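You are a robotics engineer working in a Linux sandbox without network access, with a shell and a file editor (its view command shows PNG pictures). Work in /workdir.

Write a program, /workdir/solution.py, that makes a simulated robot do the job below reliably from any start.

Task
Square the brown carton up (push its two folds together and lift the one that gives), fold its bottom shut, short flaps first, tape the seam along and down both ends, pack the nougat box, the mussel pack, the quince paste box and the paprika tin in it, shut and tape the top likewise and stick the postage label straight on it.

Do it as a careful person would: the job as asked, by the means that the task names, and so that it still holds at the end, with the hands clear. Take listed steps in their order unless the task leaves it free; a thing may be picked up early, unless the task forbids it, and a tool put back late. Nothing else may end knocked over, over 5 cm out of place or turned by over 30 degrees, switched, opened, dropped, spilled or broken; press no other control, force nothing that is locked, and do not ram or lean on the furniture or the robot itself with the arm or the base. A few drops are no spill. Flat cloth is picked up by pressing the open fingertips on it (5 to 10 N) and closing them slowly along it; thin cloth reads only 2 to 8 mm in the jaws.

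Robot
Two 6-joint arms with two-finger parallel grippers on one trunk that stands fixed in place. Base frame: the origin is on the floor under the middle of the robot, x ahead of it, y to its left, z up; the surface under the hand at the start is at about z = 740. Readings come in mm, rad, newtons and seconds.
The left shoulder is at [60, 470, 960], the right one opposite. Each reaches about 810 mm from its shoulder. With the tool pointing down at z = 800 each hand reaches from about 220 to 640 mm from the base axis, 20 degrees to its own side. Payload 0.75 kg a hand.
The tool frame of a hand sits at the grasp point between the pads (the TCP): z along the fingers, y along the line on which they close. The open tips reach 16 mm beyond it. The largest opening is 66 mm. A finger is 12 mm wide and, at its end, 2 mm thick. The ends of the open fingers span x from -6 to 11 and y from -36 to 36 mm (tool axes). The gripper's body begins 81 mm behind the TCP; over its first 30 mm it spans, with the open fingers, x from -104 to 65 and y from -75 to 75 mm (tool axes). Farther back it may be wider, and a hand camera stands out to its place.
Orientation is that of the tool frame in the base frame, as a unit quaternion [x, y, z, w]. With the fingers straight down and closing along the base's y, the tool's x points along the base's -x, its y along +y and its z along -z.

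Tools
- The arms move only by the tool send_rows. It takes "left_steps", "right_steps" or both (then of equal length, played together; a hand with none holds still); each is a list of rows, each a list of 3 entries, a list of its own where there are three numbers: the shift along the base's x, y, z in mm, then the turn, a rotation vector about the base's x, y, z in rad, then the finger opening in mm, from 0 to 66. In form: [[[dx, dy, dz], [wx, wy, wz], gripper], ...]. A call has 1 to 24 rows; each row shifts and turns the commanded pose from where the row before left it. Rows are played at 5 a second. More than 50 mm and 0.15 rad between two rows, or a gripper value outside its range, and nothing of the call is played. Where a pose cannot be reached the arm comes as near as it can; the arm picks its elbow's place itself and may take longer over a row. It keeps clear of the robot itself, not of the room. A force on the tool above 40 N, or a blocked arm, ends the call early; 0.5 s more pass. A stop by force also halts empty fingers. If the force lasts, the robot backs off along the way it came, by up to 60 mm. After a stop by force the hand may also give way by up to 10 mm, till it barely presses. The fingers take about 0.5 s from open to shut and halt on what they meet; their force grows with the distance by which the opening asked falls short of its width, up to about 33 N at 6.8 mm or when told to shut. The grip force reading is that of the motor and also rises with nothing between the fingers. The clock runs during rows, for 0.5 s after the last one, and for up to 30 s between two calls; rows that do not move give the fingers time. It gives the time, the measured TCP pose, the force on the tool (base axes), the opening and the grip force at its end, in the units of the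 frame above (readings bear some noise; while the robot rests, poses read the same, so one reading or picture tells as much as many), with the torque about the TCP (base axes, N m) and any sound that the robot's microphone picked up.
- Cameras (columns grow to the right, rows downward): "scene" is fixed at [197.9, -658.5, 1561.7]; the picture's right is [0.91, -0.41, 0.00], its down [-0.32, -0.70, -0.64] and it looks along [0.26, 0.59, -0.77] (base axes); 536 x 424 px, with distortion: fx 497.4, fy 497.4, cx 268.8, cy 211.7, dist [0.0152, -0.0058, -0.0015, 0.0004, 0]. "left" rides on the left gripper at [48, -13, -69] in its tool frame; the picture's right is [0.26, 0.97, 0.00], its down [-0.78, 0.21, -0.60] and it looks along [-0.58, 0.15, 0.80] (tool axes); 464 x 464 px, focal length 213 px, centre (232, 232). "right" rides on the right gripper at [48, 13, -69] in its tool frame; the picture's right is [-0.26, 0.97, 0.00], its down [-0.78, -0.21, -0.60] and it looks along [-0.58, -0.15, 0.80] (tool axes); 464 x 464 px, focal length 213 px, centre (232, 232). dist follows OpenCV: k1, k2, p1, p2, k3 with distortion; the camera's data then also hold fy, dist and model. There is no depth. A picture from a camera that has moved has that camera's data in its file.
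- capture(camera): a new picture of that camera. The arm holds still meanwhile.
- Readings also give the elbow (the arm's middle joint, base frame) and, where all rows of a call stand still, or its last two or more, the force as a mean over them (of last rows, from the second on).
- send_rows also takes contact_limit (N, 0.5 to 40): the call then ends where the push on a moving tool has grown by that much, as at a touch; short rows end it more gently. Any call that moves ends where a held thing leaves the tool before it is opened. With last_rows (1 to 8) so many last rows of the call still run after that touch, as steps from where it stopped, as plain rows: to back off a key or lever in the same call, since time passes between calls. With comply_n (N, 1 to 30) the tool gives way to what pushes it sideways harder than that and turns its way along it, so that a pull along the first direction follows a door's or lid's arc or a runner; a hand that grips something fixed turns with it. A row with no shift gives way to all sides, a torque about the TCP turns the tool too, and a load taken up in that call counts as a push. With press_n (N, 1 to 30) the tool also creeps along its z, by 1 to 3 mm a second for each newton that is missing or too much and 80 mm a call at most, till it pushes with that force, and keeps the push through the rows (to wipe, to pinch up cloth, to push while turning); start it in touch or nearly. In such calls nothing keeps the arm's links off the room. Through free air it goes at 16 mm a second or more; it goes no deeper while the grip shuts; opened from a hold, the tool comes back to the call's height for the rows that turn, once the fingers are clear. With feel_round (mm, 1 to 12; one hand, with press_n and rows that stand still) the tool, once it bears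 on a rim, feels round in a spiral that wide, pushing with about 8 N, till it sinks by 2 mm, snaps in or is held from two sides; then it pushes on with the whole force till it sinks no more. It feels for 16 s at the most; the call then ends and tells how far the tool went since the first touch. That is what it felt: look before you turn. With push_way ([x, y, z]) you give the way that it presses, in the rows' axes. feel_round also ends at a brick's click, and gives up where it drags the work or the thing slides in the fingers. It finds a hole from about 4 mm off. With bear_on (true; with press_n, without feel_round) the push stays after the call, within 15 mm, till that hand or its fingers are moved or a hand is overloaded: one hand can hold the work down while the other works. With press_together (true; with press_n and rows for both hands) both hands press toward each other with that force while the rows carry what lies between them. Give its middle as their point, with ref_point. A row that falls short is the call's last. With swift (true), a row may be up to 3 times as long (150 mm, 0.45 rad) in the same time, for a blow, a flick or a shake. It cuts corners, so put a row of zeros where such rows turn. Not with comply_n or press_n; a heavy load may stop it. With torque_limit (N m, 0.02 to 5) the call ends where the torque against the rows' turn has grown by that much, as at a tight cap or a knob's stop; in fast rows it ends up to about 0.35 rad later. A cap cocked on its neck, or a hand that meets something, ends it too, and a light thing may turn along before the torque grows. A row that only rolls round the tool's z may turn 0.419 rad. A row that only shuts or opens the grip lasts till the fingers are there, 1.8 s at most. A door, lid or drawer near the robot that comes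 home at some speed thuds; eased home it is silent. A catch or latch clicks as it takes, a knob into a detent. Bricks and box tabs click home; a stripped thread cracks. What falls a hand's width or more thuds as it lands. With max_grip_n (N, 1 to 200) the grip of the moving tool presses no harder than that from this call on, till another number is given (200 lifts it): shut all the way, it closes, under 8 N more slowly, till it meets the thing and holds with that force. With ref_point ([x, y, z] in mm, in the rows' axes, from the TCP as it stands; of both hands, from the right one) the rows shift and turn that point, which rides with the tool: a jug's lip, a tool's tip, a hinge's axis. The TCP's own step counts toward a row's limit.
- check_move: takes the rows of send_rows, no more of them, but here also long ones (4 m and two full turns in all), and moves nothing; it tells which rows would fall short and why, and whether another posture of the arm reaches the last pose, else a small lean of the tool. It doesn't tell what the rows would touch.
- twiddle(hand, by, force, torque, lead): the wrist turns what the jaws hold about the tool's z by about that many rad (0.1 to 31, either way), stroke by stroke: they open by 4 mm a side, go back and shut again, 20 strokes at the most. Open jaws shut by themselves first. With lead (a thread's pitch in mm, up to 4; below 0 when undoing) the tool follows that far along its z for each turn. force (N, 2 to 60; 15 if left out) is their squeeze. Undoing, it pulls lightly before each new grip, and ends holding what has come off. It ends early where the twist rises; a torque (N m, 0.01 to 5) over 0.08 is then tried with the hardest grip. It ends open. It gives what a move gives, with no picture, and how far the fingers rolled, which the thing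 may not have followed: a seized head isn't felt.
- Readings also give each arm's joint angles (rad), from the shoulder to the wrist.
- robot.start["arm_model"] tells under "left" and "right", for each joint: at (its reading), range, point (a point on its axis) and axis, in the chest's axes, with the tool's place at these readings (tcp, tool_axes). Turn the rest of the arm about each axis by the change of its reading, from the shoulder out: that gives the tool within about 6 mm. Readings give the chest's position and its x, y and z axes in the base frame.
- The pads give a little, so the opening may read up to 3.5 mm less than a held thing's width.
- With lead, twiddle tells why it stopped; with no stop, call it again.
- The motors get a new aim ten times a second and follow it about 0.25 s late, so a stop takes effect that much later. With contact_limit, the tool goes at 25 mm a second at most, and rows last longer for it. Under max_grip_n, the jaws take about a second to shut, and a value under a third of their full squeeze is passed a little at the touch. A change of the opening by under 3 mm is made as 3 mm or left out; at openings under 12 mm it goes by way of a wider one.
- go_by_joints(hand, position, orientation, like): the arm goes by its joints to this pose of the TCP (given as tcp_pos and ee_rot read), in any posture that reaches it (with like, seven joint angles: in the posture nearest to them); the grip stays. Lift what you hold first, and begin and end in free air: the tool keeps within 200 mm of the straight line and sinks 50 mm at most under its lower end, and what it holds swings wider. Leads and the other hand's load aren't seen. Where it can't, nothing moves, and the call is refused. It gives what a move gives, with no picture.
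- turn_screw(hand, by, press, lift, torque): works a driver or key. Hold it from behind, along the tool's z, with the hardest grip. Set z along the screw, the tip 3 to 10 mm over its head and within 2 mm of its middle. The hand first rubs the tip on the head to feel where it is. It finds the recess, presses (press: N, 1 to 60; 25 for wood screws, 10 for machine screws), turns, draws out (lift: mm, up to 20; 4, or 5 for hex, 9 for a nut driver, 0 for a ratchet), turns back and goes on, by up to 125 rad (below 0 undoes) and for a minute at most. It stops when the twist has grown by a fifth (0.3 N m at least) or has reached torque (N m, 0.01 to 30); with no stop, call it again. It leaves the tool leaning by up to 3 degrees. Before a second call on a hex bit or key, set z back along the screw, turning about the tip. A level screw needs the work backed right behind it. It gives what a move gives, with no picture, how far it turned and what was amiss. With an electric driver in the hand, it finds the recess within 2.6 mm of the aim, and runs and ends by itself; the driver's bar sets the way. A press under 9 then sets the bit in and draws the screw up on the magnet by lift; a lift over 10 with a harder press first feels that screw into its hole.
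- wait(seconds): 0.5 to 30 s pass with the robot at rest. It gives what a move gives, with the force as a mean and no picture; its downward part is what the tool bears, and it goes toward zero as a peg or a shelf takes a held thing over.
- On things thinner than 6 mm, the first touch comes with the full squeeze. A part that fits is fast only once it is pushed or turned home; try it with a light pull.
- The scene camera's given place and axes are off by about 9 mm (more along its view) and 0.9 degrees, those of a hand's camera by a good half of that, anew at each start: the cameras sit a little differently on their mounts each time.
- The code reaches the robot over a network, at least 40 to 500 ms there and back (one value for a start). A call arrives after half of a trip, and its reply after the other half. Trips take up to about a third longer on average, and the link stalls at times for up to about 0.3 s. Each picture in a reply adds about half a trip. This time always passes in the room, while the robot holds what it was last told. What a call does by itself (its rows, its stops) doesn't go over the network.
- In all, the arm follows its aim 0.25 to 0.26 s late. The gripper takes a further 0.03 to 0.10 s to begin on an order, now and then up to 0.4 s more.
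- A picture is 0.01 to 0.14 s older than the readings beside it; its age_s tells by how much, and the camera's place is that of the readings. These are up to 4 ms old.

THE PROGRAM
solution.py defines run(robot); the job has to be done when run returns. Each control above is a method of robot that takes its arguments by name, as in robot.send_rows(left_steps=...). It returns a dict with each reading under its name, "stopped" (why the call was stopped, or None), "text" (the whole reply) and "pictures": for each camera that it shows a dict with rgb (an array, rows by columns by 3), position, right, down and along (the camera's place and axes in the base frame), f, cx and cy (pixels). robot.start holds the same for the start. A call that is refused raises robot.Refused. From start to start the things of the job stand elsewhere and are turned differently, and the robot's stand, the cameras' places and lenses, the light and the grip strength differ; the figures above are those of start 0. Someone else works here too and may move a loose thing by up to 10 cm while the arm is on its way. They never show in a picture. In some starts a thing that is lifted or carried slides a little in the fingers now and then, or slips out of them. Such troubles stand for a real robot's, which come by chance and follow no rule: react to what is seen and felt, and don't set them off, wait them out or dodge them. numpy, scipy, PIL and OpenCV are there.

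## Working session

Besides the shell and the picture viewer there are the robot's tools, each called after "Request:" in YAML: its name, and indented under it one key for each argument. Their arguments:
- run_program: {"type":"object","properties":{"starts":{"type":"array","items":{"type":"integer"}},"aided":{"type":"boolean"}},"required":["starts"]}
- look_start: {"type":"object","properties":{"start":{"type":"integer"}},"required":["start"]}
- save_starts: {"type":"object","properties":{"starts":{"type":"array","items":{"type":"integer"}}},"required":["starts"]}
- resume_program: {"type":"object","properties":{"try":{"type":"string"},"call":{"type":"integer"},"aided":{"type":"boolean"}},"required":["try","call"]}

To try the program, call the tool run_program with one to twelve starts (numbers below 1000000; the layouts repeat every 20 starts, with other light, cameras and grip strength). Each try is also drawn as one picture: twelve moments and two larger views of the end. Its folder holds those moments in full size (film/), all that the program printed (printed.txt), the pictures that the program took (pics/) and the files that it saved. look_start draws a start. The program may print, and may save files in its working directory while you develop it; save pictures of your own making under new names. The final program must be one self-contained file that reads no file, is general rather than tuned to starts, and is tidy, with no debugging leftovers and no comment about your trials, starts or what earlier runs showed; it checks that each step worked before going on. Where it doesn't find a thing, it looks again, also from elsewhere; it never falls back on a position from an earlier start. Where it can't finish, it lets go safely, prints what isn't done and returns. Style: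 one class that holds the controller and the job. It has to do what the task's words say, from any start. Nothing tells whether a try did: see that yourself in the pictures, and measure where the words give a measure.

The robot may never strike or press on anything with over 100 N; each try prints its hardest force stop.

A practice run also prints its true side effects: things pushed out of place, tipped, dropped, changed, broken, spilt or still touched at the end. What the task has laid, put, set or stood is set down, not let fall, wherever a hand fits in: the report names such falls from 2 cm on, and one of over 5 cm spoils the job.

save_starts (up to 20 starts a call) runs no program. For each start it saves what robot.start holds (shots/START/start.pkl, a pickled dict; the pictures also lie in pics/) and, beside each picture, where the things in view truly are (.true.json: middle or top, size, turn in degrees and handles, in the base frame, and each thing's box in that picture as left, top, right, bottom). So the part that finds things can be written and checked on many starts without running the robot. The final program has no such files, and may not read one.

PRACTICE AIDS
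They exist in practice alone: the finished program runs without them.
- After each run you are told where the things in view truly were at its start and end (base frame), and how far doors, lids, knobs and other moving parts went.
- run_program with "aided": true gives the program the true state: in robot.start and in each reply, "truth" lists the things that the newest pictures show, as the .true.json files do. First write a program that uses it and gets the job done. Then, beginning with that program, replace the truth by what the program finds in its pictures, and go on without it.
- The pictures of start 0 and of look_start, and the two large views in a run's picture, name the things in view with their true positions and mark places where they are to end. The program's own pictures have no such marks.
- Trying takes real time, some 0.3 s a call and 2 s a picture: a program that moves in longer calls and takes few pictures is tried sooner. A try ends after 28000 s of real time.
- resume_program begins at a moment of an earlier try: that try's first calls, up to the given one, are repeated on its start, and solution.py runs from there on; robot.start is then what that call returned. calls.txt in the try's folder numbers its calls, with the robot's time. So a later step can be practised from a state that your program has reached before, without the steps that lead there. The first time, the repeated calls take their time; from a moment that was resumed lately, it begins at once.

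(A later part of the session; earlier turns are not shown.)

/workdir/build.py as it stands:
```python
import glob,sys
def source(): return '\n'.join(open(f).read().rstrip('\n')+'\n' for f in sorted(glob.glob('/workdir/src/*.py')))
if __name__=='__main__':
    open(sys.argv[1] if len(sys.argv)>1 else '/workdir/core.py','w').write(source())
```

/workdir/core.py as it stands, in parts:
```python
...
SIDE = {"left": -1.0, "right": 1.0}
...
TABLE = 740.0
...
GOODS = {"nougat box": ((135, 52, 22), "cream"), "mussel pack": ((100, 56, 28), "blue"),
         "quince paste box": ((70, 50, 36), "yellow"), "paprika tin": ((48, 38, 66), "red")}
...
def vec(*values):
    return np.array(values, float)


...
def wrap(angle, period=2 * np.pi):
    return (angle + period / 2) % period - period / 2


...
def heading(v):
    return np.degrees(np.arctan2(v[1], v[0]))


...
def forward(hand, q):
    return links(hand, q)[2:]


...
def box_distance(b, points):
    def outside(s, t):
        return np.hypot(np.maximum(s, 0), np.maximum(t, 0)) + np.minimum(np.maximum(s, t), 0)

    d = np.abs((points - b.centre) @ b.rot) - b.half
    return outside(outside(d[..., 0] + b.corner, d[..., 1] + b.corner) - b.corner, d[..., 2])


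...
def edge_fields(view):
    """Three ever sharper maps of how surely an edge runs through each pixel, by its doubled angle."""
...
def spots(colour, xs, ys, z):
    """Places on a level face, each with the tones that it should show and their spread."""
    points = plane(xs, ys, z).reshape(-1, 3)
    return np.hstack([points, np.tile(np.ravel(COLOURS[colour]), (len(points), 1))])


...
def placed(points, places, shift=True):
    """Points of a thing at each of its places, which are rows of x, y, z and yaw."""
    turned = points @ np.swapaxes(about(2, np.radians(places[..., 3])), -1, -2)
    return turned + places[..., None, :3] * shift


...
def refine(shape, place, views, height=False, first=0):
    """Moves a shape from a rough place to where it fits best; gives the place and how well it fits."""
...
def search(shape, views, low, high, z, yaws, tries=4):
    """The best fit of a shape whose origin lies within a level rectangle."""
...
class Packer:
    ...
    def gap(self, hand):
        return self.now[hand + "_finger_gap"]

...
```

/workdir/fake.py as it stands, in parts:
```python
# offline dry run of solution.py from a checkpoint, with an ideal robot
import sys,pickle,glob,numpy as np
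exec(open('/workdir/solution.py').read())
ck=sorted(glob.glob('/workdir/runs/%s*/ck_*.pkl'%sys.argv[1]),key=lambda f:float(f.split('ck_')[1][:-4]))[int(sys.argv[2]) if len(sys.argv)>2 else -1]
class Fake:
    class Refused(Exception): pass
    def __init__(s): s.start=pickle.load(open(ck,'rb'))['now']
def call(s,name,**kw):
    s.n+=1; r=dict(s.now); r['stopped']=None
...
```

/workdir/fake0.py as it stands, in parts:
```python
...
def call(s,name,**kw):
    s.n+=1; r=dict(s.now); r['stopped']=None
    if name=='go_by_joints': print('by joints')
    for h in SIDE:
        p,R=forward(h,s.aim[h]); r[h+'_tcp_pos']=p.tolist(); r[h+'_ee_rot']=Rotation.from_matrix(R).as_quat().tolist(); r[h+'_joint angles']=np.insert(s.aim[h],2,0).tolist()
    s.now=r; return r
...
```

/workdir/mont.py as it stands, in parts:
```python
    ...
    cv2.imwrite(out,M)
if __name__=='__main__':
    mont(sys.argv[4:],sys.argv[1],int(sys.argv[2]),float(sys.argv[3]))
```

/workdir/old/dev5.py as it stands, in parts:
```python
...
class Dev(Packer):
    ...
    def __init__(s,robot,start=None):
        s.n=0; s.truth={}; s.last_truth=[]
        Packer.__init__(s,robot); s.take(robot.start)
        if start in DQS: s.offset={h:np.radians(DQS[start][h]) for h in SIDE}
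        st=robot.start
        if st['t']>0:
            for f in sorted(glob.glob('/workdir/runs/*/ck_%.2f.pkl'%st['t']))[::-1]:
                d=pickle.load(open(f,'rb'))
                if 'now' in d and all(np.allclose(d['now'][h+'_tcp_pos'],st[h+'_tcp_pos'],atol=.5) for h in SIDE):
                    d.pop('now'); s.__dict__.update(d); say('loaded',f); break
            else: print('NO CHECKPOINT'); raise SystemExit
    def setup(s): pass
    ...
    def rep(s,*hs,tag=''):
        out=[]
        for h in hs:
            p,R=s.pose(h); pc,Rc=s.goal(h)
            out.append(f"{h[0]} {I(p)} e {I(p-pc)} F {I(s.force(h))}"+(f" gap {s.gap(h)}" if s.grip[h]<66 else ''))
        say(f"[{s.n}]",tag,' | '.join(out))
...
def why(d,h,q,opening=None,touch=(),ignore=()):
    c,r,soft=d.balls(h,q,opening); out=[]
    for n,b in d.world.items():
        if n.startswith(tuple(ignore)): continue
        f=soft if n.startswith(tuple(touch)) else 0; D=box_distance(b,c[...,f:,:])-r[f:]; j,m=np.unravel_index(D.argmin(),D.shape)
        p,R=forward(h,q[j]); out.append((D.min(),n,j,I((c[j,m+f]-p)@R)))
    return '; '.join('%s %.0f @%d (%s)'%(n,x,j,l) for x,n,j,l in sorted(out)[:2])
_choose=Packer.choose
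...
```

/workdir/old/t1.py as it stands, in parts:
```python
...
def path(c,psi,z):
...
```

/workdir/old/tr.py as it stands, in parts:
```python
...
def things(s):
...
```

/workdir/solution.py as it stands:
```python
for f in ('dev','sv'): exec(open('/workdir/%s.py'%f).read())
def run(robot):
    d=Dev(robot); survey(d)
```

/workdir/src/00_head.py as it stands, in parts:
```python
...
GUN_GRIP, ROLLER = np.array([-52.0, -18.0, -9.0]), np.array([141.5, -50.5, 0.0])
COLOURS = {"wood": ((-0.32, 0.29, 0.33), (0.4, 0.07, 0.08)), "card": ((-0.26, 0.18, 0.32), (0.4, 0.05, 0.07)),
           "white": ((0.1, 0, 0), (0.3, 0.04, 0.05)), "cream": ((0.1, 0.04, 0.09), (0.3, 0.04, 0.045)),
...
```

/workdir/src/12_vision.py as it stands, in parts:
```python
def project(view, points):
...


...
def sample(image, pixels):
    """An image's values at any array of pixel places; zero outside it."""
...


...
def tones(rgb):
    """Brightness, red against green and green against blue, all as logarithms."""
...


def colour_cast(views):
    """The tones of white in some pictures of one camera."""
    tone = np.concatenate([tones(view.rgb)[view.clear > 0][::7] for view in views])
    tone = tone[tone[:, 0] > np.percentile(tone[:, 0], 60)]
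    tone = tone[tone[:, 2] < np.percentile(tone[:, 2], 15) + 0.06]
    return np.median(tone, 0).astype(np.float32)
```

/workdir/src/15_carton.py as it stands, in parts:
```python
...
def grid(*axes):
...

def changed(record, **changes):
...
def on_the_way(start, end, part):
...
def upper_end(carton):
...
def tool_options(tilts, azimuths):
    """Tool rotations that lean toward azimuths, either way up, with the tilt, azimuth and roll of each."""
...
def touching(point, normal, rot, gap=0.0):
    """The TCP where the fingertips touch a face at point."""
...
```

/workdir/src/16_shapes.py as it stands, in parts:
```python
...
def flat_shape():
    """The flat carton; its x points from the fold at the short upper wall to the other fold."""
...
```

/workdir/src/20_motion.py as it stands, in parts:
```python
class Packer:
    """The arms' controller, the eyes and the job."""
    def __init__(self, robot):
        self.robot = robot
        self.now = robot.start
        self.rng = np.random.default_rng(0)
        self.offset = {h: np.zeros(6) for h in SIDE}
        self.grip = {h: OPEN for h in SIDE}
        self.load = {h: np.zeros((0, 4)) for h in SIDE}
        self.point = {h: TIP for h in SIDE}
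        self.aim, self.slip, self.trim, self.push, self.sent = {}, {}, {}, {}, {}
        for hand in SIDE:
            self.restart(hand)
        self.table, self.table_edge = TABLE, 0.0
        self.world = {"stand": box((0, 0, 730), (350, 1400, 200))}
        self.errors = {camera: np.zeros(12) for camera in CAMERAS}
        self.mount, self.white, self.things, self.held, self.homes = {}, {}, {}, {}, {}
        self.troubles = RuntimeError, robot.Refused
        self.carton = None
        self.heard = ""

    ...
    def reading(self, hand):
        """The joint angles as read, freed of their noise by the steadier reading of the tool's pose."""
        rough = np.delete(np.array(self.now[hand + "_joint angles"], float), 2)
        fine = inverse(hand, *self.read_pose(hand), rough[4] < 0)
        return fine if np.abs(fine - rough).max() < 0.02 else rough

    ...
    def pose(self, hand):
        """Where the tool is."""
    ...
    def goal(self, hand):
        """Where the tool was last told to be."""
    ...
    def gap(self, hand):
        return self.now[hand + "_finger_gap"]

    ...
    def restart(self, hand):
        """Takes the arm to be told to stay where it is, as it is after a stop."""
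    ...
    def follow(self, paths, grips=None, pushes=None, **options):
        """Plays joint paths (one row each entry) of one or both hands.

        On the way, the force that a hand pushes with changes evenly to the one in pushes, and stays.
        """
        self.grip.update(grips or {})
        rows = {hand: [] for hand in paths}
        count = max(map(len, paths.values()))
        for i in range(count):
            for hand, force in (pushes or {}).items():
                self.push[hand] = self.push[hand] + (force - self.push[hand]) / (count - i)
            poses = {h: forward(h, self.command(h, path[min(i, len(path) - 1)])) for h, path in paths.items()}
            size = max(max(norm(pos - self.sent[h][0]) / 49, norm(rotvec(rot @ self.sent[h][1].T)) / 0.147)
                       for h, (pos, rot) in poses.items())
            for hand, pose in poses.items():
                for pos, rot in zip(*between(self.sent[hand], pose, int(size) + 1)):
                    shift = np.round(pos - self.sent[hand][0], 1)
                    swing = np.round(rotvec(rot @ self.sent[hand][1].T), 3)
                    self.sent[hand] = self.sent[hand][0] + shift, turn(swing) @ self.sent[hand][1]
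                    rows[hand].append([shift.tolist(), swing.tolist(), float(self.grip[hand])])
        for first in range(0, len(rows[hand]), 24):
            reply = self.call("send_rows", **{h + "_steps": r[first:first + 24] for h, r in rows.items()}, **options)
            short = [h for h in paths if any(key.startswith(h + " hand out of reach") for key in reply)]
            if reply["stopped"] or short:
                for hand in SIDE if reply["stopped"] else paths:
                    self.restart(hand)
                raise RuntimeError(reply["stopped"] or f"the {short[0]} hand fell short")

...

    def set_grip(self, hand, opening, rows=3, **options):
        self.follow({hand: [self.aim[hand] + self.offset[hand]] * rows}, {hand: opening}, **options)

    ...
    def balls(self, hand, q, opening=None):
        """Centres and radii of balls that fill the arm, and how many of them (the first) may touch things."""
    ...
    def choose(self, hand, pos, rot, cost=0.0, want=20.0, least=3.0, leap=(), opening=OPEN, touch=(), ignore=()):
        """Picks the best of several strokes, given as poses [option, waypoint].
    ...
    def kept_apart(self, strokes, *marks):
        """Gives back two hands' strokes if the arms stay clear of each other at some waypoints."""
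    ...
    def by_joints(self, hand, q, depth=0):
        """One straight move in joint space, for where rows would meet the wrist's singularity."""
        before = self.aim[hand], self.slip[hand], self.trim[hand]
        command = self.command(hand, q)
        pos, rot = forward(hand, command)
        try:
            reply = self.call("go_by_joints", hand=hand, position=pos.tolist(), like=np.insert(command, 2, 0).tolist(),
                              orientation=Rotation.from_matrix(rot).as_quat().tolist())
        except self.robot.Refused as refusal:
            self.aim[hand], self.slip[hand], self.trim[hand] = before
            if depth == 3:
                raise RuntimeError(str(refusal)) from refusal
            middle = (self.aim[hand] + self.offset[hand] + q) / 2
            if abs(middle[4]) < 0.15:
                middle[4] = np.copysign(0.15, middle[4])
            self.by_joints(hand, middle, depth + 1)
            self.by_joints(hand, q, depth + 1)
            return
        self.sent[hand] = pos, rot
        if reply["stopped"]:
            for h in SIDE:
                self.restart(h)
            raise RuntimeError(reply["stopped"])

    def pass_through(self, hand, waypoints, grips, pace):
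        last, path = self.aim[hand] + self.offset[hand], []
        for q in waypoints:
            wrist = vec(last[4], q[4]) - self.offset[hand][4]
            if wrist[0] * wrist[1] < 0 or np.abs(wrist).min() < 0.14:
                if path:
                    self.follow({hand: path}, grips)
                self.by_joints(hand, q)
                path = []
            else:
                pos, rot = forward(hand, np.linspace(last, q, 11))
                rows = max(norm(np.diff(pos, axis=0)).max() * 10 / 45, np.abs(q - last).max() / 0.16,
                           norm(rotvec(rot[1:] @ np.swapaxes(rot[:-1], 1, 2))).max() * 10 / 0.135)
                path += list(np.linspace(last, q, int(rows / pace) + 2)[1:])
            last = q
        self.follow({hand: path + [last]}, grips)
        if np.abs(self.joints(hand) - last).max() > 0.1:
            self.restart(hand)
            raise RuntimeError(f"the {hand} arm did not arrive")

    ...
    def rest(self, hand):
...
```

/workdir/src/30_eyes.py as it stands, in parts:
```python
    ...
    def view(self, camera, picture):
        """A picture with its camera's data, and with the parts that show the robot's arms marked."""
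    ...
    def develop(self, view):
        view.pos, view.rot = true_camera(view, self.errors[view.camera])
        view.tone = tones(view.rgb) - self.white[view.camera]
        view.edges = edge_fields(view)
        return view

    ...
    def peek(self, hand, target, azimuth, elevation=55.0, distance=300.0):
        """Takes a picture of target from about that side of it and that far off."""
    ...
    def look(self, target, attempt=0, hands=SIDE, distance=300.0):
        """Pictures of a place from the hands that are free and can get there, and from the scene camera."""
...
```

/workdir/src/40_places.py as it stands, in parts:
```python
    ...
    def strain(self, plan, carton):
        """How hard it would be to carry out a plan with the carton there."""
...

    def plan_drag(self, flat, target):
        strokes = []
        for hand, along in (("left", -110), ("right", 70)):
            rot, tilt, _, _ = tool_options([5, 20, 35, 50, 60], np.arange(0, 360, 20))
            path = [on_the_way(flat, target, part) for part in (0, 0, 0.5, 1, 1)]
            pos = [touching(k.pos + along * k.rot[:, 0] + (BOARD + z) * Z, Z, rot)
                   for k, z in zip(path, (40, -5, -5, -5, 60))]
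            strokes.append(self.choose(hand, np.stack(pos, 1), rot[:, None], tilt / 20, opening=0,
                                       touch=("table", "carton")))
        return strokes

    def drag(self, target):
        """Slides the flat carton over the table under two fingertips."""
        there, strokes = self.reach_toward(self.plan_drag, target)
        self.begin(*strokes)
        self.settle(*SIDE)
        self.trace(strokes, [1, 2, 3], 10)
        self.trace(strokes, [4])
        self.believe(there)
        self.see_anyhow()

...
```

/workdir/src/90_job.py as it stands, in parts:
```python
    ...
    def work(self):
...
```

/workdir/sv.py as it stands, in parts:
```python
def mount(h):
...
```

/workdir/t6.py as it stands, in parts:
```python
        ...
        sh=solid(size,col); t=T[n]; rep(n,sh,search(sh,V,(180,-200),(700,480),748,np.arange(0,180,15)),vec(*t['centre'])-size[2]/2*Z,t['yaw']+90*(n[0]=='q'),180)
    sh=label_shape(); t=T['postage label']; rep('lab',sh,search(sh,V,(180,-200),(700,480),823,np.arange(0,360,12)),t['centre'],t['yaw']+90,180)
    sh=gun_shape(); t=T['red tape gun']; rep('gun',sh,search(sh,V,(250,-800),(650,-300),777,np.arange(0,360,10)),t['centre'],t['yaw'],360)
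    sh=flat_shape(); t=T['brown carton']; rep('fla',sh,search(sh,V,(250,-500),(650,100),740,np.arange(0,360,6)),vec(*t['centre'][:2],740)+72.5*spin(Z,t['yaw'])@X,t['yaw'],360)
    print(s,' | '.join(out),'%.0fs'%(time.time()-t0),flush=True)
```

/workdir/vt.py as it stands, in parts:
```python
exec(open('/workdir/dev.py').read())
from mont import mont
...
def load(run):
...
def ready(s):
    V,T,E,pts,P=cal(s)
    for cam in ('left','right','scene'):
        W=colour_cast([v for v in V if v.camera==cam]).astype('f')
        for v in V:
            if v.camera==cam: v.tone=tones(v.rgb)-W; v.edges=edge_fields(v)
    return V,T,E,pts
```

```bash
cd /workdir; cp dev.py old/dev6.py; mv fake.py fake0.py old/
cat > dev.py <<'EOF'
import sys, glob, pickle, time, traceback, os, copy
sys.path.insert(0,'/workdir')
import build
_src=build.source(); _core='/workdir/v/core_%x.py'%(__import__('zlib').crc32(_src.encode()))
if not os.path.exists(_core): open(_core,'w').write(_src)
exec(compile(_src,_core,'exec'))
np.set_printoptions(suppress=True,precision=2,linewidth=200)
_log=None
def say(*a):
    global _log
    if _log is None: _log=open('log.txt','w')
    print(*a,file=_log,flush=True)
I=lambda v:' '.join('%.0f'%x for x in np.ravel(v))
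def carton_truth(truth,old=None):
    T={t['name'].replace('brown carton ',''):t for t in truth}
    ths=[T[n]['now'] if n[0] in 'lr' else 180-T[n]['now'] for n in T if n.endswith(' wall')]
    if not ths and old is None: return None
    th=ths[0] if ths else old.angle; e=vec(np.cos(np.radians(th)),0,np.sin(np.radians(th))); m=vec(e[2],0,-e[0])
    C={'front':-72.5*e-1.85*Z,'back':72.5*e+1.85*Z,'left':-105*X-1.85*m,'right':105*X+1.85*m}
    P,Q=[],[]
    for n,t in T.items():
        w=n.split()
        if n=='brown carton': P.append(C['front']);Q.append(t['centre'])
        elif n.endswith(' wall'): P.append(C[w[0]]);Q.append(t['centre'])
        elif n.endswith(' flap'): P.append(C[w[0]]+Y*(48.5 if w[0] in('front','back') else 45)*(1 if w[1]=='top' else -1));Q.append(t['pivot'])
    P,Q=np.array(P),np.array(Q,float)
    if len(P)<3: return None
    R=Rotation.align_vectors(Q-Q.mean(0),P-P.mean(0))[0].as_matrix(); c=Q.mean(0)-R@P.mean(0)
    F=np.zeros((2,4)) if old is None else old.flaps.copy(); seen=np.zeros((2,4),bool)
    for n,t in T.items():
        if n.endswith(' flap'): ij=int(n.split()[1]=='top'),'frbl'.index(n[0]); F[ij]=t['now']; seen[ij]=True
    return Record(pos=c,rot=R,angle=th,flaps=F,seen=seen,res=np.abs(P@R.T+c-Q).max())
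TN={'label':'postage label','gun':'red tape gun'}
def kstr(k): return 'c %s yaw %.1f up %s th %.0f fl %s | %s'%(I(k.pos),heading(k.rot[:,0]),I(k.rot[2]*100),k.angle,I(k.flaps[0]),I(k.flaps[1]))
def slim(v): return changed(v,tone=None,edges=None,clear=np.packbits(v.clear>0.5))
def fat(v,white):
    v=changed(v,clear=np.unpackbits(v.clear)[:v.rgb.shape[0]*v.rgb.shape[1]].reshape(v.rgb.shape[:2]).astype('f')); v.tone=tones(v.rgb)-white[v.camera]; v.edges=edge_fields(v); return v
class Dev(Packer):
    verbose=False; depth=0
    def __init__(s,robot):
        s.n=0; s.truth={}; s.fresh=[]; s.T=np.eye(3),np.zeros(3); s.done=[]; s.k=None; s.npic=0
        Packer.__init__(s,robot); st=robot.start
        if st['t']>0:
            for f in sorted(glob.glob('/workdir/runs/*/ck_%.2f.pkl'%st['t']))[::-1]:
                d=pickle.load(open(f,'rb'))
                if all(np.allclose(d['now'][h+'_tcp_pos'],st[h+'_tcp_pos'],atol=.5) for h in SIDE):
                    d.pop('now'); s.__dict__.update(d); say('loaded',f); break
            else: print('NO CHECKPOINT'); raise SystemExit
    def ck(s,name=''):
        s.call('wait',seconds=.5)
        d={k:v for k,v in s.__dict__.items() if k not in('robot','troubles','verbose','depth','until')}
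        pickle.dump(d,open('ck_%.2f.pkl'%s.now['t'],'wb')); say('CK',name,'call',s.n,'t %.0f'%s.now['t'])
    def call(s,name,**kw):
        try: r=Packer.call(s,name,**kw)
        except s.robot.Refused as e: say('  REFUSED',name,e); raise
        s.n+=1
        if name=='capture':
            s.fresh=[t for t in s.fresh if t['t']>r['t']-25]+[dict(t,t=r['t']) for t in r.get('truth',[])]
            for t in r.get('truth',[]): s.truth[t['name']]=t
        if r.get('stopped'): say('  [%d] STOPPED'%s.n,r['stopped'][:140])
        for k in r:
            if 'out of reach' in k or ('heard' in k and 'rip' not in str(r[k])): say('  [%d] !'%s.n,k[:30],r[k])
        return r
    def rep(s,*hs,tag=''):
        out=[]
        for h in hs:
            p,R=s.pose(h); pc,Rc=s.goal(h)
            out.append(f"{h[0]} {I(p)} e {I(p-pc)} F {I(s.now[h+'_force'])}"+(f" gap {s.gap(h)}" if s.grip[h]<66 else ''))
        say(f"    [{s.n}]",tag,' | '.join(out))
    def follow(s,paths,*a,**k):
        Packer.follow(s,paths,*a,**k)
        if s.verbose and sys._getframe(1).f_code.co_name not in('pass_through','settle'): s.rep(*paths,tag=where())
    def mine(s,p): return s.T[0]@vec(*p)+s.T[1]
    def true_carton(s):
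        k=carton_truth(s.fresh,s.k)
        if k is None: return None
        s.k=k; return changed(k,pos=s.mine(k.pos),rot=s.T[0]@k.rot)
    def state(s,tag=''):
        s.call('capture',camera='scene'); k=s.true_carton(); say('    ',tag,'true',k and kstr(k)); return k
    def centre(s,n):
        t=s.things[n]; return t.place[:3]+(t.shape.boxes[0].centre if n in GOODS else 0)
    def align(s):
        ns=[n for n in s.things if TN.get(n,n) in s.truth]; k=carton_truth(list(s.truth.values()))
        if not ns: return
        P=np.array([s.truth[TN.get(n,n)]['centre'] for n in ns]+[k.pos]); Q=np.array([s.centre(n) for n in ns]+[s.carton.pos])
        R=Rotation.align_vectors((Q-Q.mean(0))*[1,1,0],(P-P.mean(0))*[1,1,0])[0].as_matrix(); t=Q.mean(0)-R@P.mean(0); t[2]=s.table-TABLE; s.T=R,t
        say('frame: yaw %.1f shift at centre'%heading(R[:,0]),I(s.mine((400,-150,740))-(400,-150,740)),'res',[I(r) for r in P@R.T+t-Q],'edge %.0f'%s.table_edge,[n for n in('leaflet','basin') if n not in s.world])
    def map_table(s,views):
        Packer.map_table(s,views); s.align(); say('offsets',[np.degrees(s.offset[h]) for h in SIDE],kstr(s.carton))
    def match_carton(s,guesses,views,**f):
        t0=time.process_time(); k=Packer.match_carton(guesses,views,**f); t=s.true_carton()
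        pickle.dump(dict(guesses=guesses,views=[slim(v) for v in views],f=f,white=s.white,true=t,fit=k,table=s.table,world=s.world),open('fit_%04d.pkl'%s.n,'wb'))
        say('   [%d] fit %.2f'%(s.n,k.score),kstr(k),'(%s, %.0f s)'%(''.join(v.camera[0] for v in views),time.process_time()-t0))
        if t: say('         true   ',kstr(t),' err',I(k.pos-t.pos),'%.1f'%wrap(heading(k.rot[:,0])-heading(t.rot[:,0]),360))
        return k
    def note(s,n,shape,place):
        Packer.note(s,n,shape,place)
    def spot(s,n,views):
        old=s.things[n]; r=Packer.spot(s,n,views); t=s.truth.get(TN.get(n,n)); f=refine(s.things[n].shape,s.things[n].place,views,first=3)
        pickle.dump(dict(name=n,thing=old,views=[slim(v) for v in views],white=s.white,true=t and dict(t,mine=s.mine(t['centre'])),table=s.table,world=s.world),open('spot_%04d.pkl'%s.n,'wb'))
        say('   [%d] spot'%s.n,n,'moved',r and '%.1f'%r,'e %.2f c %.2f'%(f.edge,f.colour),I(s.things[n].place),*(['err',I(s.centre(n)-s.mine(t['centre'])),'%.1f'%wrap(s.things[n].place[3]-t['yaw']-heading(s.T[0][:,0]),90),'tilt',t['tilt']] if t else [])); return r
    def best_place(s,plan,usual,spread):
        t0=time.process_time(); k,l=Packer.best_place(s,plan,usual,spread)
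        say('  place',I(k.pos[:2]),'%.0f'%wrap(heading(k.rot[:,0]),180),'strain %.1f'%l,'now',I(s.carton.pos[:2]),'%.0f'%wrap(heading(s.carton.rot[:,0]),180),'strain %.1f'%s.strain(plan,s.carton),'(%.0f s)'%(time.process_time()-t0)); return k,l
    def attempt(s,step,*a):
        name=step.__name__+' '+' '.join(str(x) if not isinstance(x,Record) else I(x.pos[:2]) for x in a)
        s.ck(name)
        if getattr(s,'until',None) and s.until(s,name): raise SystemExit
        def logged(*a):
            try: step(*a)
            except s.troubles as e: say('  FAILED',name,':',e,'@',' < '.join('%s:%d'%(f.name,f.lineno) for f in traceback.extract_tb(e.__traceback__)[::-1][:5] if 'core' in f.filename)); raise
        logged.__name__=step.__name__
        return Packer.attempt(s,logged,*a)
    def steps(s):
        def wrapped(n,f):
            def g():
                say('==',n,'t %.0f'%s.now['t'])
                try: f()
                except s.troubles as e: say('GAVE UP',e,'@',' < '.join('%s:%d'%(f.name,f.lineno) for f in traceback.extract_tb(e.__traceback__)[::-1][:6] if 'core' in f.filename)); raise
                s.done.append(n)
            return g
        return {n:wrapped(n,f) for n,f in Packer.steps(s).items() if n not in s.done}
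def where():
    f=sys._getframe(1)
    while f and f.f_code.co_name in('follow','glide','trace','shift','press','set_grip','roll_to','where'): f=f.f_back
    return '%s:%d'%(f.f_code.co_name,f.f_lineno)
def why(d,h,q,opening=None,touch=(),ignore=()):
    c,r,soft=d.balls(h,q,opening); out=[]
    for n,b in d.world.items():
        if n.startswith(tuple(ignore)): continue
        f=soft if n.startswith(tuple(touch)) else 0; D=box_distance(b,c[...,f:,:])-r[f:]; j,m=np.unravel_index(D.argmin(),D.shape)
        p,R=forward(h,q[j]); out.append((D.min(),n,j,I((c[j,m+f]-p)@R)))
    return '; '.join('%s %.0f @%d (%s)'%(n,x,j,l) for x,n,j,l in sorted(out)[:2])
def go(robot,until=None,verbose=True,**kw):
    d=Dev(robot); d.until=until; d.verbose=verbose; d.__dict__.update(kw)
    try: d.work()
    except SystemExit: pass
    except Exception: say(traceback.format_exc()); print(traceback.format_exc()[-300:])
    say('end t %.0f calls %d'%(d.now['t'],d.n)); return d
EOF
sed -i 's/P,E,pts=pickle.load(open(f,.rb.))/P,E,pts=pickle.load(open(f,"rb"))/' vt.py
cat > mkmap.py <<'EOF'
exec(open('/workdir/vt.py').read())
_log=sys.stdout
class Fake:
    class Refused(Exception): pass
    def __init__(s,n): s.start=pickle.load(open('/workdir/shots/%d/start.pkl'%n,'rb'))
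for n in map(int,sys.argv[1:]):
    V,T,E,pts=ready(n); d=Dev(Fake(n)); d.errors=E; d.truth=T; d.offset={h:E[h][:6] for h in SIDE}
    for h in SIDE: d.mount[h]=[v for v in V if v.camera==h][0].mount
    t0=time.time(); say('layout',n); d.map_table(V)
    say('   ',{k:I([*d.world[k].centre,wrap(heading(d.world[k].rot[:,0]),180)]) for k in ('board of goods','board of gun')},'true',I([*d.mine(T['parcel board']['centre']),T['parcel board']['yaw']]),'%.0f s'%(time.time()-t0))
    pickle.dump({k:getattr(d,k) for k in 'errors offset mount world things table table_edge carton'.split()},open('/workdir/v/map%d.pkl'%n,'wb'))
EOF
export OMP_NUM_THREADS=1 OPENBLAS_NUM_THREADS=1
(python3 mkmap.py 0 1 2 3 4 5 6 7 8 9 > v/m0.txt 2>&1 &  python3 mkmap.py 10 11 12 13 14 15 16 17 18 19 > v/m1.txt 2>&1; wait); cat v/m0.txt v/m1.txt | grep -v ^offsets | cut -c1-220
```

```text
layout 0
frame: yaw -0.7 shift at centre -8 -4 -3 res ['-0 -0 -0', '-0 0 -0', '0 -0 -0', '0 0 -0', '-0 -0 -0', '-0 0 -0', '1 -0 3'] edge 242 []
    {'board of goods': '447 64 741 -90', 'board of gun': '436 -593 741 2'} true 448 64 741 -89 22 s
layout 1
frame: yaw -0.5 shift at centre 2 -2 2 res ['-0 0 0', '-0 -1 0', '0 -0 0', '0 -0 0', '-0 -0 0', '-0 -1 0', '-0 2 3'] edge 252 []
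    {'board of goods': '473 122 746 -90', 'board of gun': '466 -559 746 8'} true 473 122 746 -89 21 s
layout 2
frame: yaw -0.5 shift at centre -4 -3 1 res ['1 -0 -0', '-0 0 -0', '-1 -0 -0', '-0 1 -0', '0 -1 -0', '-1 -0 -0', '1 1 3'] edge 196 []
    {'board of goods': '390 213 746 -10', 'board of gun': '419 -524 746 -4'} true 391 212 745 -9 21 s
layout 3
frame: yaw -0.2 shift at centre 5 -0 -1 res ['-0 1 0', '0 -0 0', '-0 1 0', '0 -0 0', '-0 -0 0', '0 -1 0', '-0 1 3'] edge 305 []
    {'board of goods': '513 123 743 -89', 'board of gun': '502 -551 743 -4'} true 514 122 743 -89 23 s
layout 4
frame: yaw 0.6 shift at centre 1 4 -3 res ['1 -1 0', '-0 -1 0', '0 -0 0', '0 -0 0', '-1 -1 0', '-0 1 0', '0 2 3'] edge 200 []
    {'board of goods': '407 184 741 -89', 'board of gun': '422 -489 741 1'} true 408 184 741 -89 23 s
layout 5
frame: yaw -0.5 shift at centre -5 -1 0 res ['-1 0 -0', '-0 -0 -0', '0 -1 -0', '0 0 -0', '0 -0 -0', '-0 -2 -0', '0 2 3'] edge 196 []
    {'board of goods': '393 89 744 -8', 'board of gun': '403 -588 744 -2'} true 394 88 744 172 26 s
layout 6
frame: yaw 1.9 shift at centre 18 10 1 res ['5 11 0', '5 8 0', '2 6 0', '2 9 0', '6 5 0', '22 9 0', '-42 -47 3'] edge 255 []
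    {'board of goods': '453 250 745 85', 'board of gun': '467 -487 745 0'} true 456 258 745 85 23 s
layout 7
frame: yaw -0.4 shift at centre -3 -0 -2 res ['-0 -0 0', '-0 -0 0', '-0 -0 0', '1 -1 0', '-1 0 0', '0 -1 0', '-0 2 3'] edge 246 []
    {'board of goods': '417 140 742 10', 'board of gun': '461 -566 742 1'} true 417 141 742 -170 24 s
layout 8
frame: yaw 0.3 shift at centre -1 2 0 res ['0 -0 0', '-1 -0 0', '0 0 0', '1 -1 0', '-0 -0 0', '-0 -1 0', '1 2 3'] edge 251 []
    {'board of goods': '469 177 744 87', 'board of gun': '457 -534 744 13'} true 468 177 744 -93 25 s
layout 9
frame: yaw 0.4 shift at centre 5 1 -2 res ['0 -0 0', '-0 1 0', '0 -0 0', '-0 -0 0', '-0 -1 0', '-0 -1 0', '1 1 3'] edge 256 []
    {'board of goods': '491 215 742 -13', 'board of gun': '440 -519 742 2'} true 491 215 742 -13 26 s
layout 10
frame: yaw 0.7 shift at centre 2 4 -2 res ['0 -1 -0', '-1 -1 -0', '1 -0 -0', '0 -1 -0', '-1 -1 -0', '-0 2 -0', '0 2 3'] edge 162 []
    {'board of goods': '386 43 742 -8', 'board of gun': '392 -654 742 6'} true 386 43 742 -9 22 s
layout 11
frame: yaw -0.3 shift at centre 7 -1 -1 res ['0 0 0', '-0 0 0', '0 0 0', '0 0 0', '0 -1 0', '0 -0 0', '-1 -0 3'] edge 307 []
    {'board of goods': '528 110 743 -90', 'board of gun': '495 -485 743 -5'} true 529 110 743 90 21 s
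layout 12
frame: yaw 0.0 shift at centre -0 -1 -1 res ['0 1 -0', '-0 0 -0', '0 -1 -0', '0 0 -0', '0 -1 -0', '0 -1 -0', '-1 2 3'] edge 299 []
    {'board of goods': '500 183 743 88', 'board of gun': '509 -588 743 12'} true 501 184 743 88 21 s
layout 13
frame: yaw 0.3 shift at centre -2 2 -2 res ['0 0 -0', '-0 1 -0', '-1 1 -0', '0 0 -0', '-0 -1 -0', '-0 -2 -0', '1 0 3'] edge 200 []
    {'board of goods': '414 107 742 -87', 'board of gun': '431 -551 742 -9'} true 413 107 742 -88 23 s
layout 14
frame: yaw 0.1 shift at centre -2 -1 -0 res ['-0 -0 -0', '-0 -0 -0', '0 -1 -0', '0 -0 -0', '-0 -0 -0', '-1 -1 -0', '1 2 3'] edge 199 []
    {'board of goods': '447 275 744 -8', 'board of gun': '432 -484 744 14'} true 447 275 744 172 24 s
layout 15
frame: yaw 0.0 shift at centre 1 -2 2 res ['1 0 0', '-0 -1 0', '-0 1 0', '1 1 0', '-1 -0 0', '0 -0 0', '-0 -0 3'] edge 301 []
    {'board of goods': '512 201 746 89', 'board of gun': '499 -454 746 -3'} true 512 201 746 -91 25 s
layout 16
frame: yaw 0.6 shift at centre 4 1 -2 res ['0 -0 -0', '-0 -0 -0', '0 0 -0', '0 0 -0', '-0 -0 -0', '1 -2 -0', '-1 2 3'] edge 256 []
    {'board of goods': '457 48 742 88', 'board of gun': '458 -635 742 7'} true 457 48 742 87 25 s
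layout 17
frame: yaw -0.0 shift at centre 2 -1 -3 res ['-0 1 -0', '0 0 -0', '-0 -0 -0', '-0 1 -0', '0 0 -0', '1 -2 -0', '-0 -1 3'] edge 255 []
    {'board of goods': '473 144 741 89', 'board of gun': '457 -524 741 -6'} true 473 145 741 -92 24 s
layout 18
frame: yaw 0.6 shift at centre -7 3 1 res ['-0 0 0', '-0 0 0', '1 0 0', '0 -1 0', '-1 0 0', '-0 -1 0', '0 2 3'] edge 242 []
    {'board of goods': '396 108 745 1', 'board of gun': '467 -613 745 6'} true 396 108 745 -179 24 s
layout 19
frame: yaw -0.1 shift at centre -5 -1 -2 res ['0 0 0', '-0 -0 0', '-0 -0 0', '0 -0 0', '-1 -1 0', '0 -0 0', '0 2 3'] edge 196 []
    {'board of goods': '451 77 742 0', 'board of gun': '408 -676 742 5'} true 452 78 742 -179 26 s
```

```bash
cd /workdir; cat > t8.py <<'EOF'
exec(open('/workdir/vt.py').read())
D=pickle.load(open(glob.glob('/workdir/runs/08[012]_start6/survey.pkl')[0],'rb'))
for d in D: print(d['cam'],[t['centre'] for t in d['truth'] if t['name']=='brown carton'],end=' ')
print(kstr(pickle.load(open('v/map6.pkl','rb'))['carton']))
EOF
python3 t8.py
cat > dry.py <<'EOF'
exec(open('/workdir/dev.py').read())
class Fake:
    class Refused(Exception): pass
    def __init__(s,n): s.start=pickle.load(open('/workdir/shots/%d/start.pkl'%n,'rb'))
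class Dry(Dev):
    rows=0
    def call(s,name,**kw):
        s.n+=1; r=dict(s.now); r['stopped']=None
        k=max([len(v) for n,v in kw.items() if n.endswith('_steps')]+[0]); r['t']+=k/5+.8+kw.get('seconds',0)+3*(name=='go_by_joints')
        for h in SIDE:
            p,R=forward(h,s.aim[h]); r[h+'_tcp_pos']=p.tolist(); r[h+'_ee_rot']=Rotation.from_matrix(R).as_quat().tolist(); r[h+'_joint angles']=np.insert(s.aim[h],2,0).tolist()
            r[h+'_finger_gap']=max(s.grip[h],s.width.get(h,0))
        s.now=r; s.heard+='rip snap'; return r
    width={}
    def grasp(s,name,stroke,width,*a):
        s.width={stroke.hand:width}; Packer.grasp(s,name,stroke,width,*a)
    def unload(s,h): s.width={}; return Packer.unload(s,h)
    def snapshot(s,c): s.call('capture'); return None
    def ck(s,name=''): say('CK',name,'t %.0f'%s.now['t'],'cpu %.0f'%(time.process_time()-s.t0))
    def match_carton(s,guesses,views,**f): return changed(guesses[0],score=1)
    def spot(s,n,views): s.note(n,s.things[n].shape,s.things[n].place); return 0
    def see_flat(s): s.look(vec(*s.carton.pos[:2],s.table),0,distance=340); return True
    def taped(s):
        top, ahead, left = lid(s.carton)
        for way in (1,-1): s.peek("right", top + way * HALF_LONG * ahead, heading(way * ahead - 0.7 * left), 40, 200)
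        return upper_end(s.carton) in s.sealed
    def lay_tape(s,h): Packer.lay_tape(s,h); s.sealed=s.sealed+[upper_end(s.carton)]
    sealed=[]
    def survey(s):
        s.__dict__.update(pickle.load(open('/workdir/v/map%d.pkl'%s.layout,'rb'))); s.homes={}
        for h in SIDE: s.restart(h); s.rest(h)
    def attempt(s,step,*a):
        s.ck(step.__name__+' '+' '.join(str(x) if not isinstance(x,Record) else I(x.pos[:2]) for x in a)); step(*a)
if __name__=='__main__':
    _log=sys.stdout
    for n in map(int,sys.argv[1:]):
        say('######## layout',n); d=Dry(Fake(n)); d.layout=n; d.t0=time.process_time()
        try: d.work()
        except Exception: say(traceback.format_exc())
        say('end t %.0f calls %d cpu %.0f'%(d.now['t'],d.n,time.process_time()-d.t0))
EOF
export OMP_NUM_THREADS=1 OPENBLAS_NUM_THREADS=1; timeout 500 python3 dry.py 0 2>&1 | cut -c1-200
```

```text
left [[431.0, -128.0, 742.0]] left [[431.0, -128.0, 742.0]] left [[431.0, -128.0, 742.0]] left [[431.0, -128.0, 742.0]] left [[431.0, -128.0, 742.0]] left [[431.0, -128.0, 742.0]] left [[431.0, -128.0, 742.0]] left [[431.0, -128.0, 742.0]] left [[431.0, -128.0, 742.0]] left [] right [] right [] right [] right [] right [] right [] right [] right [] right [] right [] scene [] c 492 -143 745 yaw 179.1 up 0 0 100 th 0 fl 0 0 0 0 | 0 0 0 0
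######## layout 0
== looking over the table t 0
== squaring the carton up t 6
  place 399 -279 -56 strain 11.2 now 447 -271 55 strain inf (2 s)
CK drag 399 -279 t 6 cpu 2
GAVE UP the carton cannot be moved there @ reach_toward:1449 < drag:1464 < bring:1439 < square_up:1672
Stopped, as the carton cannot be moved there. Not done: squaring the carton up, shutting and taping its bottom, turning it over, packing it, shutting and taping its top, sticking the label on.
end t 13 calls 8 cpu 2
```

```bash
cd /workdir; cat > t8.py <<'EOF'
exec(open('/workdir/vt.py').read())
for n in range(20):
    D=pickle.load(open(glob.glob('/workdir/runs/08[012]_start%d/survey.pkl'%n)[0],'rb')); T={}
    for d in D:
        for t in d['truth']: T[t['name']]=t
    k=carton_truth(list(T.values())); m=pickle.load(open('v/map%d.pkl'%n,'rb'))['carton']
    print(n,I(k.pos),'%.0f'%heading(k.rot[:,0]),I(k.rot[2]*100),'| found',I(m.pos),'%.0f'%heading(m.rot[:,0]))
V,T,E,pts=ready(6)
for tries in (4,8):
    f=search(flat_shape(),V,(250,-550),(680,150),741,np.arange(0,360,6),tries); print(f)
print(refine(flat_shape(),vec(432,-93,741,-90),V))
EOF
python3 t8.py
```

```text
0 457 -266 746 -124 -0 -0 100 | found 447 -271 741 -125
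1 512 -225 746 -72 0 0 100 | found 513 -230 746 -73
2 470 -175 746 -74 0 0 100 | found 466 -179 745 -75
3 461 -209 746 -100 -0 0 100 | found 466 -211 743 -100
4 359 -174 746 -78 -0 -0 100 | found 359 -173 741 -77
5 353 -301 746 -94 -0 0 100 | found 346 -304 744 -94
6 431 -200 746 -90 0 0 100 | found 492 -143 745 179
7 400 -242 746 -86 0 0 100 | found 396 -245 742 -86
8 440 -189 746 -113 -0 0 100 | found 439 -189 744 -112
9 398 -204 746 -67 -0 0 100 | found 403 -204 742 -67
10 351 -374 746 -73 -0 -0 100 | found 355 -373 741 -72
11 489 -212 746 -99 0 0 100 | found 496 -213 743 -99
12 505 -220 746 -55 0 0 100 | found 506 -223 743 -55
13 400 -259 746 -121 -0 -0 100 | found 399 -258 742 -121
14 372 -136 746 -104 -0 0 100 | found 369 -139 744 -104
15 459 -156 746 -111 -0 0 100 | found 460 -158 746 -111
16 467 -332 746 -100 0 0 100 | found 473 -333 742 -100
17 477 -244 746 -83 0 0 100 | found 479 -244 741 -83
18 469 -303 746 -86 0 0 100 | found 463 -301 745 -86
19 445 -316 746 -95 0 0 100 | found 440 -319 742 -95
namespace(place=array([ 492.  , -142.6 ,  741.  ,  179.08]), edge=np.float64(0.23820471227224127), colour=np.float64(0.5862029613406419), score=np.float64(0.5899264890766264))
namespace(place=array([ 492.  , -142.6 ,  741.  ,  179.08]), edge=np.float64(0.23820471227224127), colour=np.float64(0.5862029613406419), score=np.float64(0.5899264890766264))
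namespace(place=array([433.  , -54.4 , 741.  , -89.62]), edge=np.float64(0.41095735941571354), colour=np.float64(0.4608647591169776), score=np.float64(0.6874762148859002))
```

```bash
cd /workdir; cat > t8.py <<'EOF'
exec(open('/workdir/vt.py').read())
for n in (6,0,3,12,17):
    V,T,E,pts=ready(n); k=carton_truth(list(T.values())); m=pickle.load(open('v/map%d.pkl'%n,'rb'))
    f=refine(flat_shape(),vec(*k.pos[:2],m['table'],heading(k.rot[:,0])),V); print(n,f)
    P=placed(flat_shape().spots[:,:3],f.place); W=placed(flat_shape().spots[:,:3]*[1,0,0]+[0,-140,0],f.place)
    for nm,Q in (('card',P),('wood',W)):
        t=np.concatenate([sample(v.tone,project(v,Q))[sample(v.clear,project(v,Q))>.99] for v in V]); print('  ',nm,np.median(t,0),t.std(0))
    f2=refine(flat_shape(),f.place+vec(0,0,0,180),V); print('   rev',f2.edge)
EOF
python3 t8.py
```

```text
6 namespace(place=array([ 434.33, -197.37,  741.2 ,  -89.43]), edge=np.float64(0.5886583200740538), colour=np.float64(0.3937965212885807), score=np.float64(0.8249362328472023))
   card [-0.16  0.12  0.25] [0.08 0.02 0.02]
   wood [-0.28  0.21  0.29] [0.11 0.04 0.03]
   rev 0.35618004521137697
0 namespace(place=array([ 447.17, -270.4 ,  737.  , -124.86]), edge=np.float64(0.5851862088813647), colour=np.float64(0.781379391742588), score=np.float64(1.0540138439269175))
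   card [-0.27  0.18  0.34] [0.17 0.04 0.04]
   wood [-0.37  0.27  0.31] [0.35 0.15 0.13]
   rev 0.3132649385606239
3 namespace(place=array([ 465.85, -210.82,  739.  , -100.43]), edge=np.float64(0.6139987774026394), colour=np.float64(0.84204125592589), score=np.float64(1.1192235309581733))
   card [-0.24  0.18  0.33] [0.08 0.02 0.01]
   wood [-0.34  0.26  0.31] [0.17 0.11 0.12]
   rev 0.3669763120215199
12 namespace(place=array([ 505.61, -223.07,  739.1 ,  -55.34]), edge=np.float64(0.5464906393042798), colour=np.float64(0.8406043138182658), score=np.float64(1.0508532275952391))
   card [-0.2   0.17  0.32] [0.11 0.02 0.01]
   wood [-0.36  0.28  0.31] [0.17 0.07 0.07]
   rev 0.34693839012004
17 namespace(place=array([ 478.97, -244.21,  737.3 ,  -82.91]), edge=np.float64(0.6191290593863759), colour=np.float64(0.7106261850375969), score=np.float64(1.045504770408934))
   card [-0.23  0.16  0.28] [0.11 0.03 0.02]
   wood [-0.37  0.25  0.29] [0.13 0.04 0.04]
   rev 0.38207750424260567
```

```bash
cd /workdir; cat > t8.py <<'EOF'
exec(open('/workdir/vt.py').read())
for n in range(20):
    V,T,E,pts=ready(n); k=carton_truth(list(T.values())); m=pickle.load(open('v/map%d.pkl'%n,'rb'))
    pl=vec(*k.pos[:2],m['table'],heading(k.rot[:,0])); b=m['world']['board of gun']
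    P=placed(flat_shape().spots[:,:3],pl); B=b.centre+np.array([(x,y,4) for x in(-155,155) for y in (-70,0,70)])@b.rot.T
    G=lambda nm:placed(m['things'][nm].shape.spots[:,:3],m['things'][nm].place)
    out=[]
    for cam in SIDE:
        U=[v for v in V if v.camera==cam]
        med=lambda Q:np.median(np.concatenate([sample(v.tone,project(v,Q))[sample(v.clear,project(v,Q))>.99] for v in U]+[np.full((0,3),np.nan)]),0)
        t=np.concatenate([v.tone[v.clear>0][::7] for v in U]); w=t[(t[:,1]>.12)&(t[:,1]<.45)&(t[:,2]>.12)&(t[:,2]<.5)]
        out.append('wood %s card %s cream %s'%(I(100*np.median(w,0)),I(100*med(P)),I(100*med(G('nougat box'))))+(' board '+I(100*med(B)) if cam=='right' else ''))
    print(n,' | '.join(out))
EOF
python3 t8.py 2>&1 | grep -v -i "warn\|return\|ret ="
```

```text
0 wood -38 26 33 card -21 17 34 cream 12 3 6 | wood -40 25 32 card -31 19 34 cream 11 3 8 board 8 0 -0
1 wood -38 27 34 card -24 17 34 cream 13 2 6 | wood -38 26 34 card -25 18 34 cream 12 2 7 board 13 -0 -0
2 wood -36 26 33 card -25 17 33 cream 8 2 5 | wood -46 26 33 card -35 19 34 cream 0 3 9 board 6 -1 -1
3 wood -35 26 33 card -24 17 33 cream 8 3 6 | wood -36 25 33 card -26 19 33 cream 11 4 8 board 12 1 1
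4 wood -39 25 32 card -25 16 32 cream 6 3 6 | wood -40 24 32 card -30 17 32 cream 8 2 6 board 8 -0 0
5 wood -34 24 33 card -22 15 31 cream 7 3 5 | wood -39 24 33 card -29 17 32 cream 5 3 6 board 9 0 0
6 wood -28 20 29 card -13 12 24 cream 6 2 5 | wood -30 20 30 card -22 13 26 cream 9 2 5 board 8 -0 1
7 wood -38 25 31 card -21 16 31 cream 8 4 7 | wood -43 25 31 card -32 20 31 cream 11 4 9 board 13 1 1
8 wood -33 25 32 card -20 16 31 cream 13 3 6 | wood -38 25 32 card -26 17 32 cream 7 2 7 board 11 0 1
9 wood -35 25 33 card -21 16 32 cream 11 3 6 | wood -38 24 33 card -24 17 33 cream 5 4 8 board 12 -0 0
10 wood -48 29 31 card -33 21 32 cream 12 3 7 | wood -46 26 32 card -32 19 32 cream 4 3 7 board 12 -0 -0
11 wood -33 25 32 card -20 16 32 cream 13 4 7 | wood -35 24 33 card -24 19 33 cream 14 4 9 board 14 1 2
12 wood -35 26 32 card -21 17 32 cream 12 5 8 | wood -33 24 32 card -20 18 32 cream 16 4 8 board 18 1 2
13 wood -40 28 32 card -25 19 33 cream 13 2 7 | wood -45 27 32 card -32 21 32 cream 12 3 8 board 9 -1 0
14 wood -34 24 31 card -20 16 31 cream 10 3 7 | wood -38 24 32 card -27 17 32 cream 14 3 6 board 8 1 1
15 wood -37 29 32 card -24 21 32 cream 14 4 10 | wood -41 26 32 card -32 21 32 cream 7 5 11 board 7 2 2
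16 wood -39 27 33 card -24 17 33 cream 15 4 7 | wood -38 26 33 card -27 19 33 cream 11 3 8 board 10 1 1
17 wood -31 22 29 card -17 13 26 cream 7 3 5 | wood -39 24 30 card -27 17 30 cream 9 4 8 board 8 0 1
18 wood -40 27 33 card -28 18 33 cream 10 3 7 | wood -35 23 33 card -27 16 32 cream 14 3 5 board 5 0 1
19 wood -31 22 30 card -19 13 27 cream 10 3 5 | wood -33 21 31 card -19 14 28 cream 2 2 5 board 11 0 0
```

```bash
cd /workdir; cat > ed.py <<'EOF'
def sub(f,a,b,n=1):
    f=f if '.' in f else __import__('glob').glob('/workdir/src/%s*'%f)[0]
    s=open(f).read(); assert a in s,(f,a); assert n==0 or s.count(a)==1,('ambiguous',f,a); open(f,'w').write(s.replace(a,b))
def between_(f,a,b,new):
    f=f if '.' in f else __import__('glob').glob('/workdir/src/%s*'%f)[0]
    s=open(f).read(); i=s.index(a); j=s.index(b,i+1) if b else len(s); open(f,'w').write(s[:i]+new+s[j:])
EOF
python3 - <<'EOF'
from ed import *
between_('12','def colour_cast',None,'''def colour_cast(views):
    """The tones of white in some pictures of one camera, and the gain that gives the table's wood its usual depth."""
    tone = np.concatenate([tones(view.rgb)[view.clear > 0][::7] for view in views])
    bright = tone[tone[:, 0] > np.percentile(tone[:, 0], 60)]
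    white = np.median(bright[bright[:, 2] < np.percentile(bright[:, 2], 15) + 0.06], 0)
    wood = (tone - white)[(np.abs(tone - white - COLOURS["wood"][0])[:, 1:] < 0.18).all(-1), 1:]
    return white.astype(np.float32), np.float32(sum(COLOURS["wood"][0][1:]) / np.median(wood, 0).sum())
''')
sub('30','''        view.tone = tones(view.rgb) - self.white[view.camera]
''','''        white, gain = self.white[view.camera]
        view.tone = (tones(view.rgb) - white) * gain
''')
sub('00','"wood": ((-0.32, 0.29, 0.33), (0.4, 0.07, 0.08)), "card": ((-0.26, 0.18, 0.32), (0.4, 0.05, 0.07)),','"wood": ((-0.37, 0.25, 0.33), (0.4, 0.06, 0.08)), "card": ((-0.24, 0.16, 0.32), (0.4, 0.04, 0.07)),')
sub('dev.py','v.tone=tones(v.rgb)-white[v.camera];','v.tone=(tones(v.rgb)-white[v.camera][0])*white[v.camera][1];')
sub('vt.py',"W=colour_cast([v for v in V if v.camera==cam]).astype('f')","W,G=colour_cast([v for v in V if v.camera==cam])")
sub('vt.py',"v.tone=tones(v.rgb)-W;","v.tone=(tones(v.rgb)-W)*G;")
between_('40','    def plan_drag','    def drag','''    def plan_drag(self, flat, target):
        strokes, path = [], [on_the_way(flat, target, part) for part in (0, 0, 0.5, 1, 1)]
        for hand, spots_along in (("left", (-150, -100)), ("right", (40, 90, 140))):
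            rot, tilt, _, _ = tool_options([5, 20, 35, 50, 62], np.arange(0, 360, 20))
            i, along, across = grid(np.arange(len(rot)), spots_along, (-95, -45, 0, 45))
            pos = [touching(k.pos + np.outer(along, k.rot[:, 0]) + np.outer(across, k.rot[:, 1]) + (BOARD + z) * Z, Z, rot[i])
                   for k, z in zip(path, (40, -5, -5, -5, 60))]
            strokes.append(self.choose(hand, np.stack(pos, 1), rot[i, None], tilt[i] / 20 + np.abs(across) / 40, opening=0,
                                       touch=("table", "carton")))
        return self.kept_apart(strokes, 1, 3)

''')
EOF
export OMP_NUM_THREADS=1 OPENBLAS_NUM_THREADS=1
(python3 mkmap.py 6 17 19 > v/m0.txt 2>&1 &  timeout 500 python3 dry.py 0 2>&1 | cut -c1-200; wait); grep frame v/m0.txt
```

```text
######## layout 0
== looking over the table t 0
== squaring the carton up t 6
  place 399 -279 -56 strain 11.2 now 447 -271 55 strain inf (2 s)
CK drag 399 -279 t 6 cpu 2
GAVE UP the carton cannot be moved there @ reach_toward:1451 < drag:1466 < bring:1441 < square_up:1674
Stopped, as the carton cannot be moved there. Not done: squaring the carton up, shutting and taping its bottom, turning it over, packing it, shutting and taping its top, sticking the label on.
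end t 13 calls 8 cpu 2
frame: yaw 0.4 shift at centre 4 4 1 res ['-1 0 0', '-0 -0 0', '-0 -0 0', '0 -0 0', '1 -1 0', '-0 1 0', '0 1 3'] edge 255 []
frame: yaw -0.1 shift at centre 2 -1 -3 res ['-0 1 0', '0 1 0', '-0 -0 0', '-0 1 0', '0 0 0', '1 -2 0', '-0 -1 3'] edge 255 []
frame: yaw -0.0 shift at centre -4 -1 -2 res ['0 0 0', '-0 -0 0', '-0 -0 0', '0 -0 0', '-1 -1 0', '-0 -0 0', '0 1 3'] edge 196 []
```

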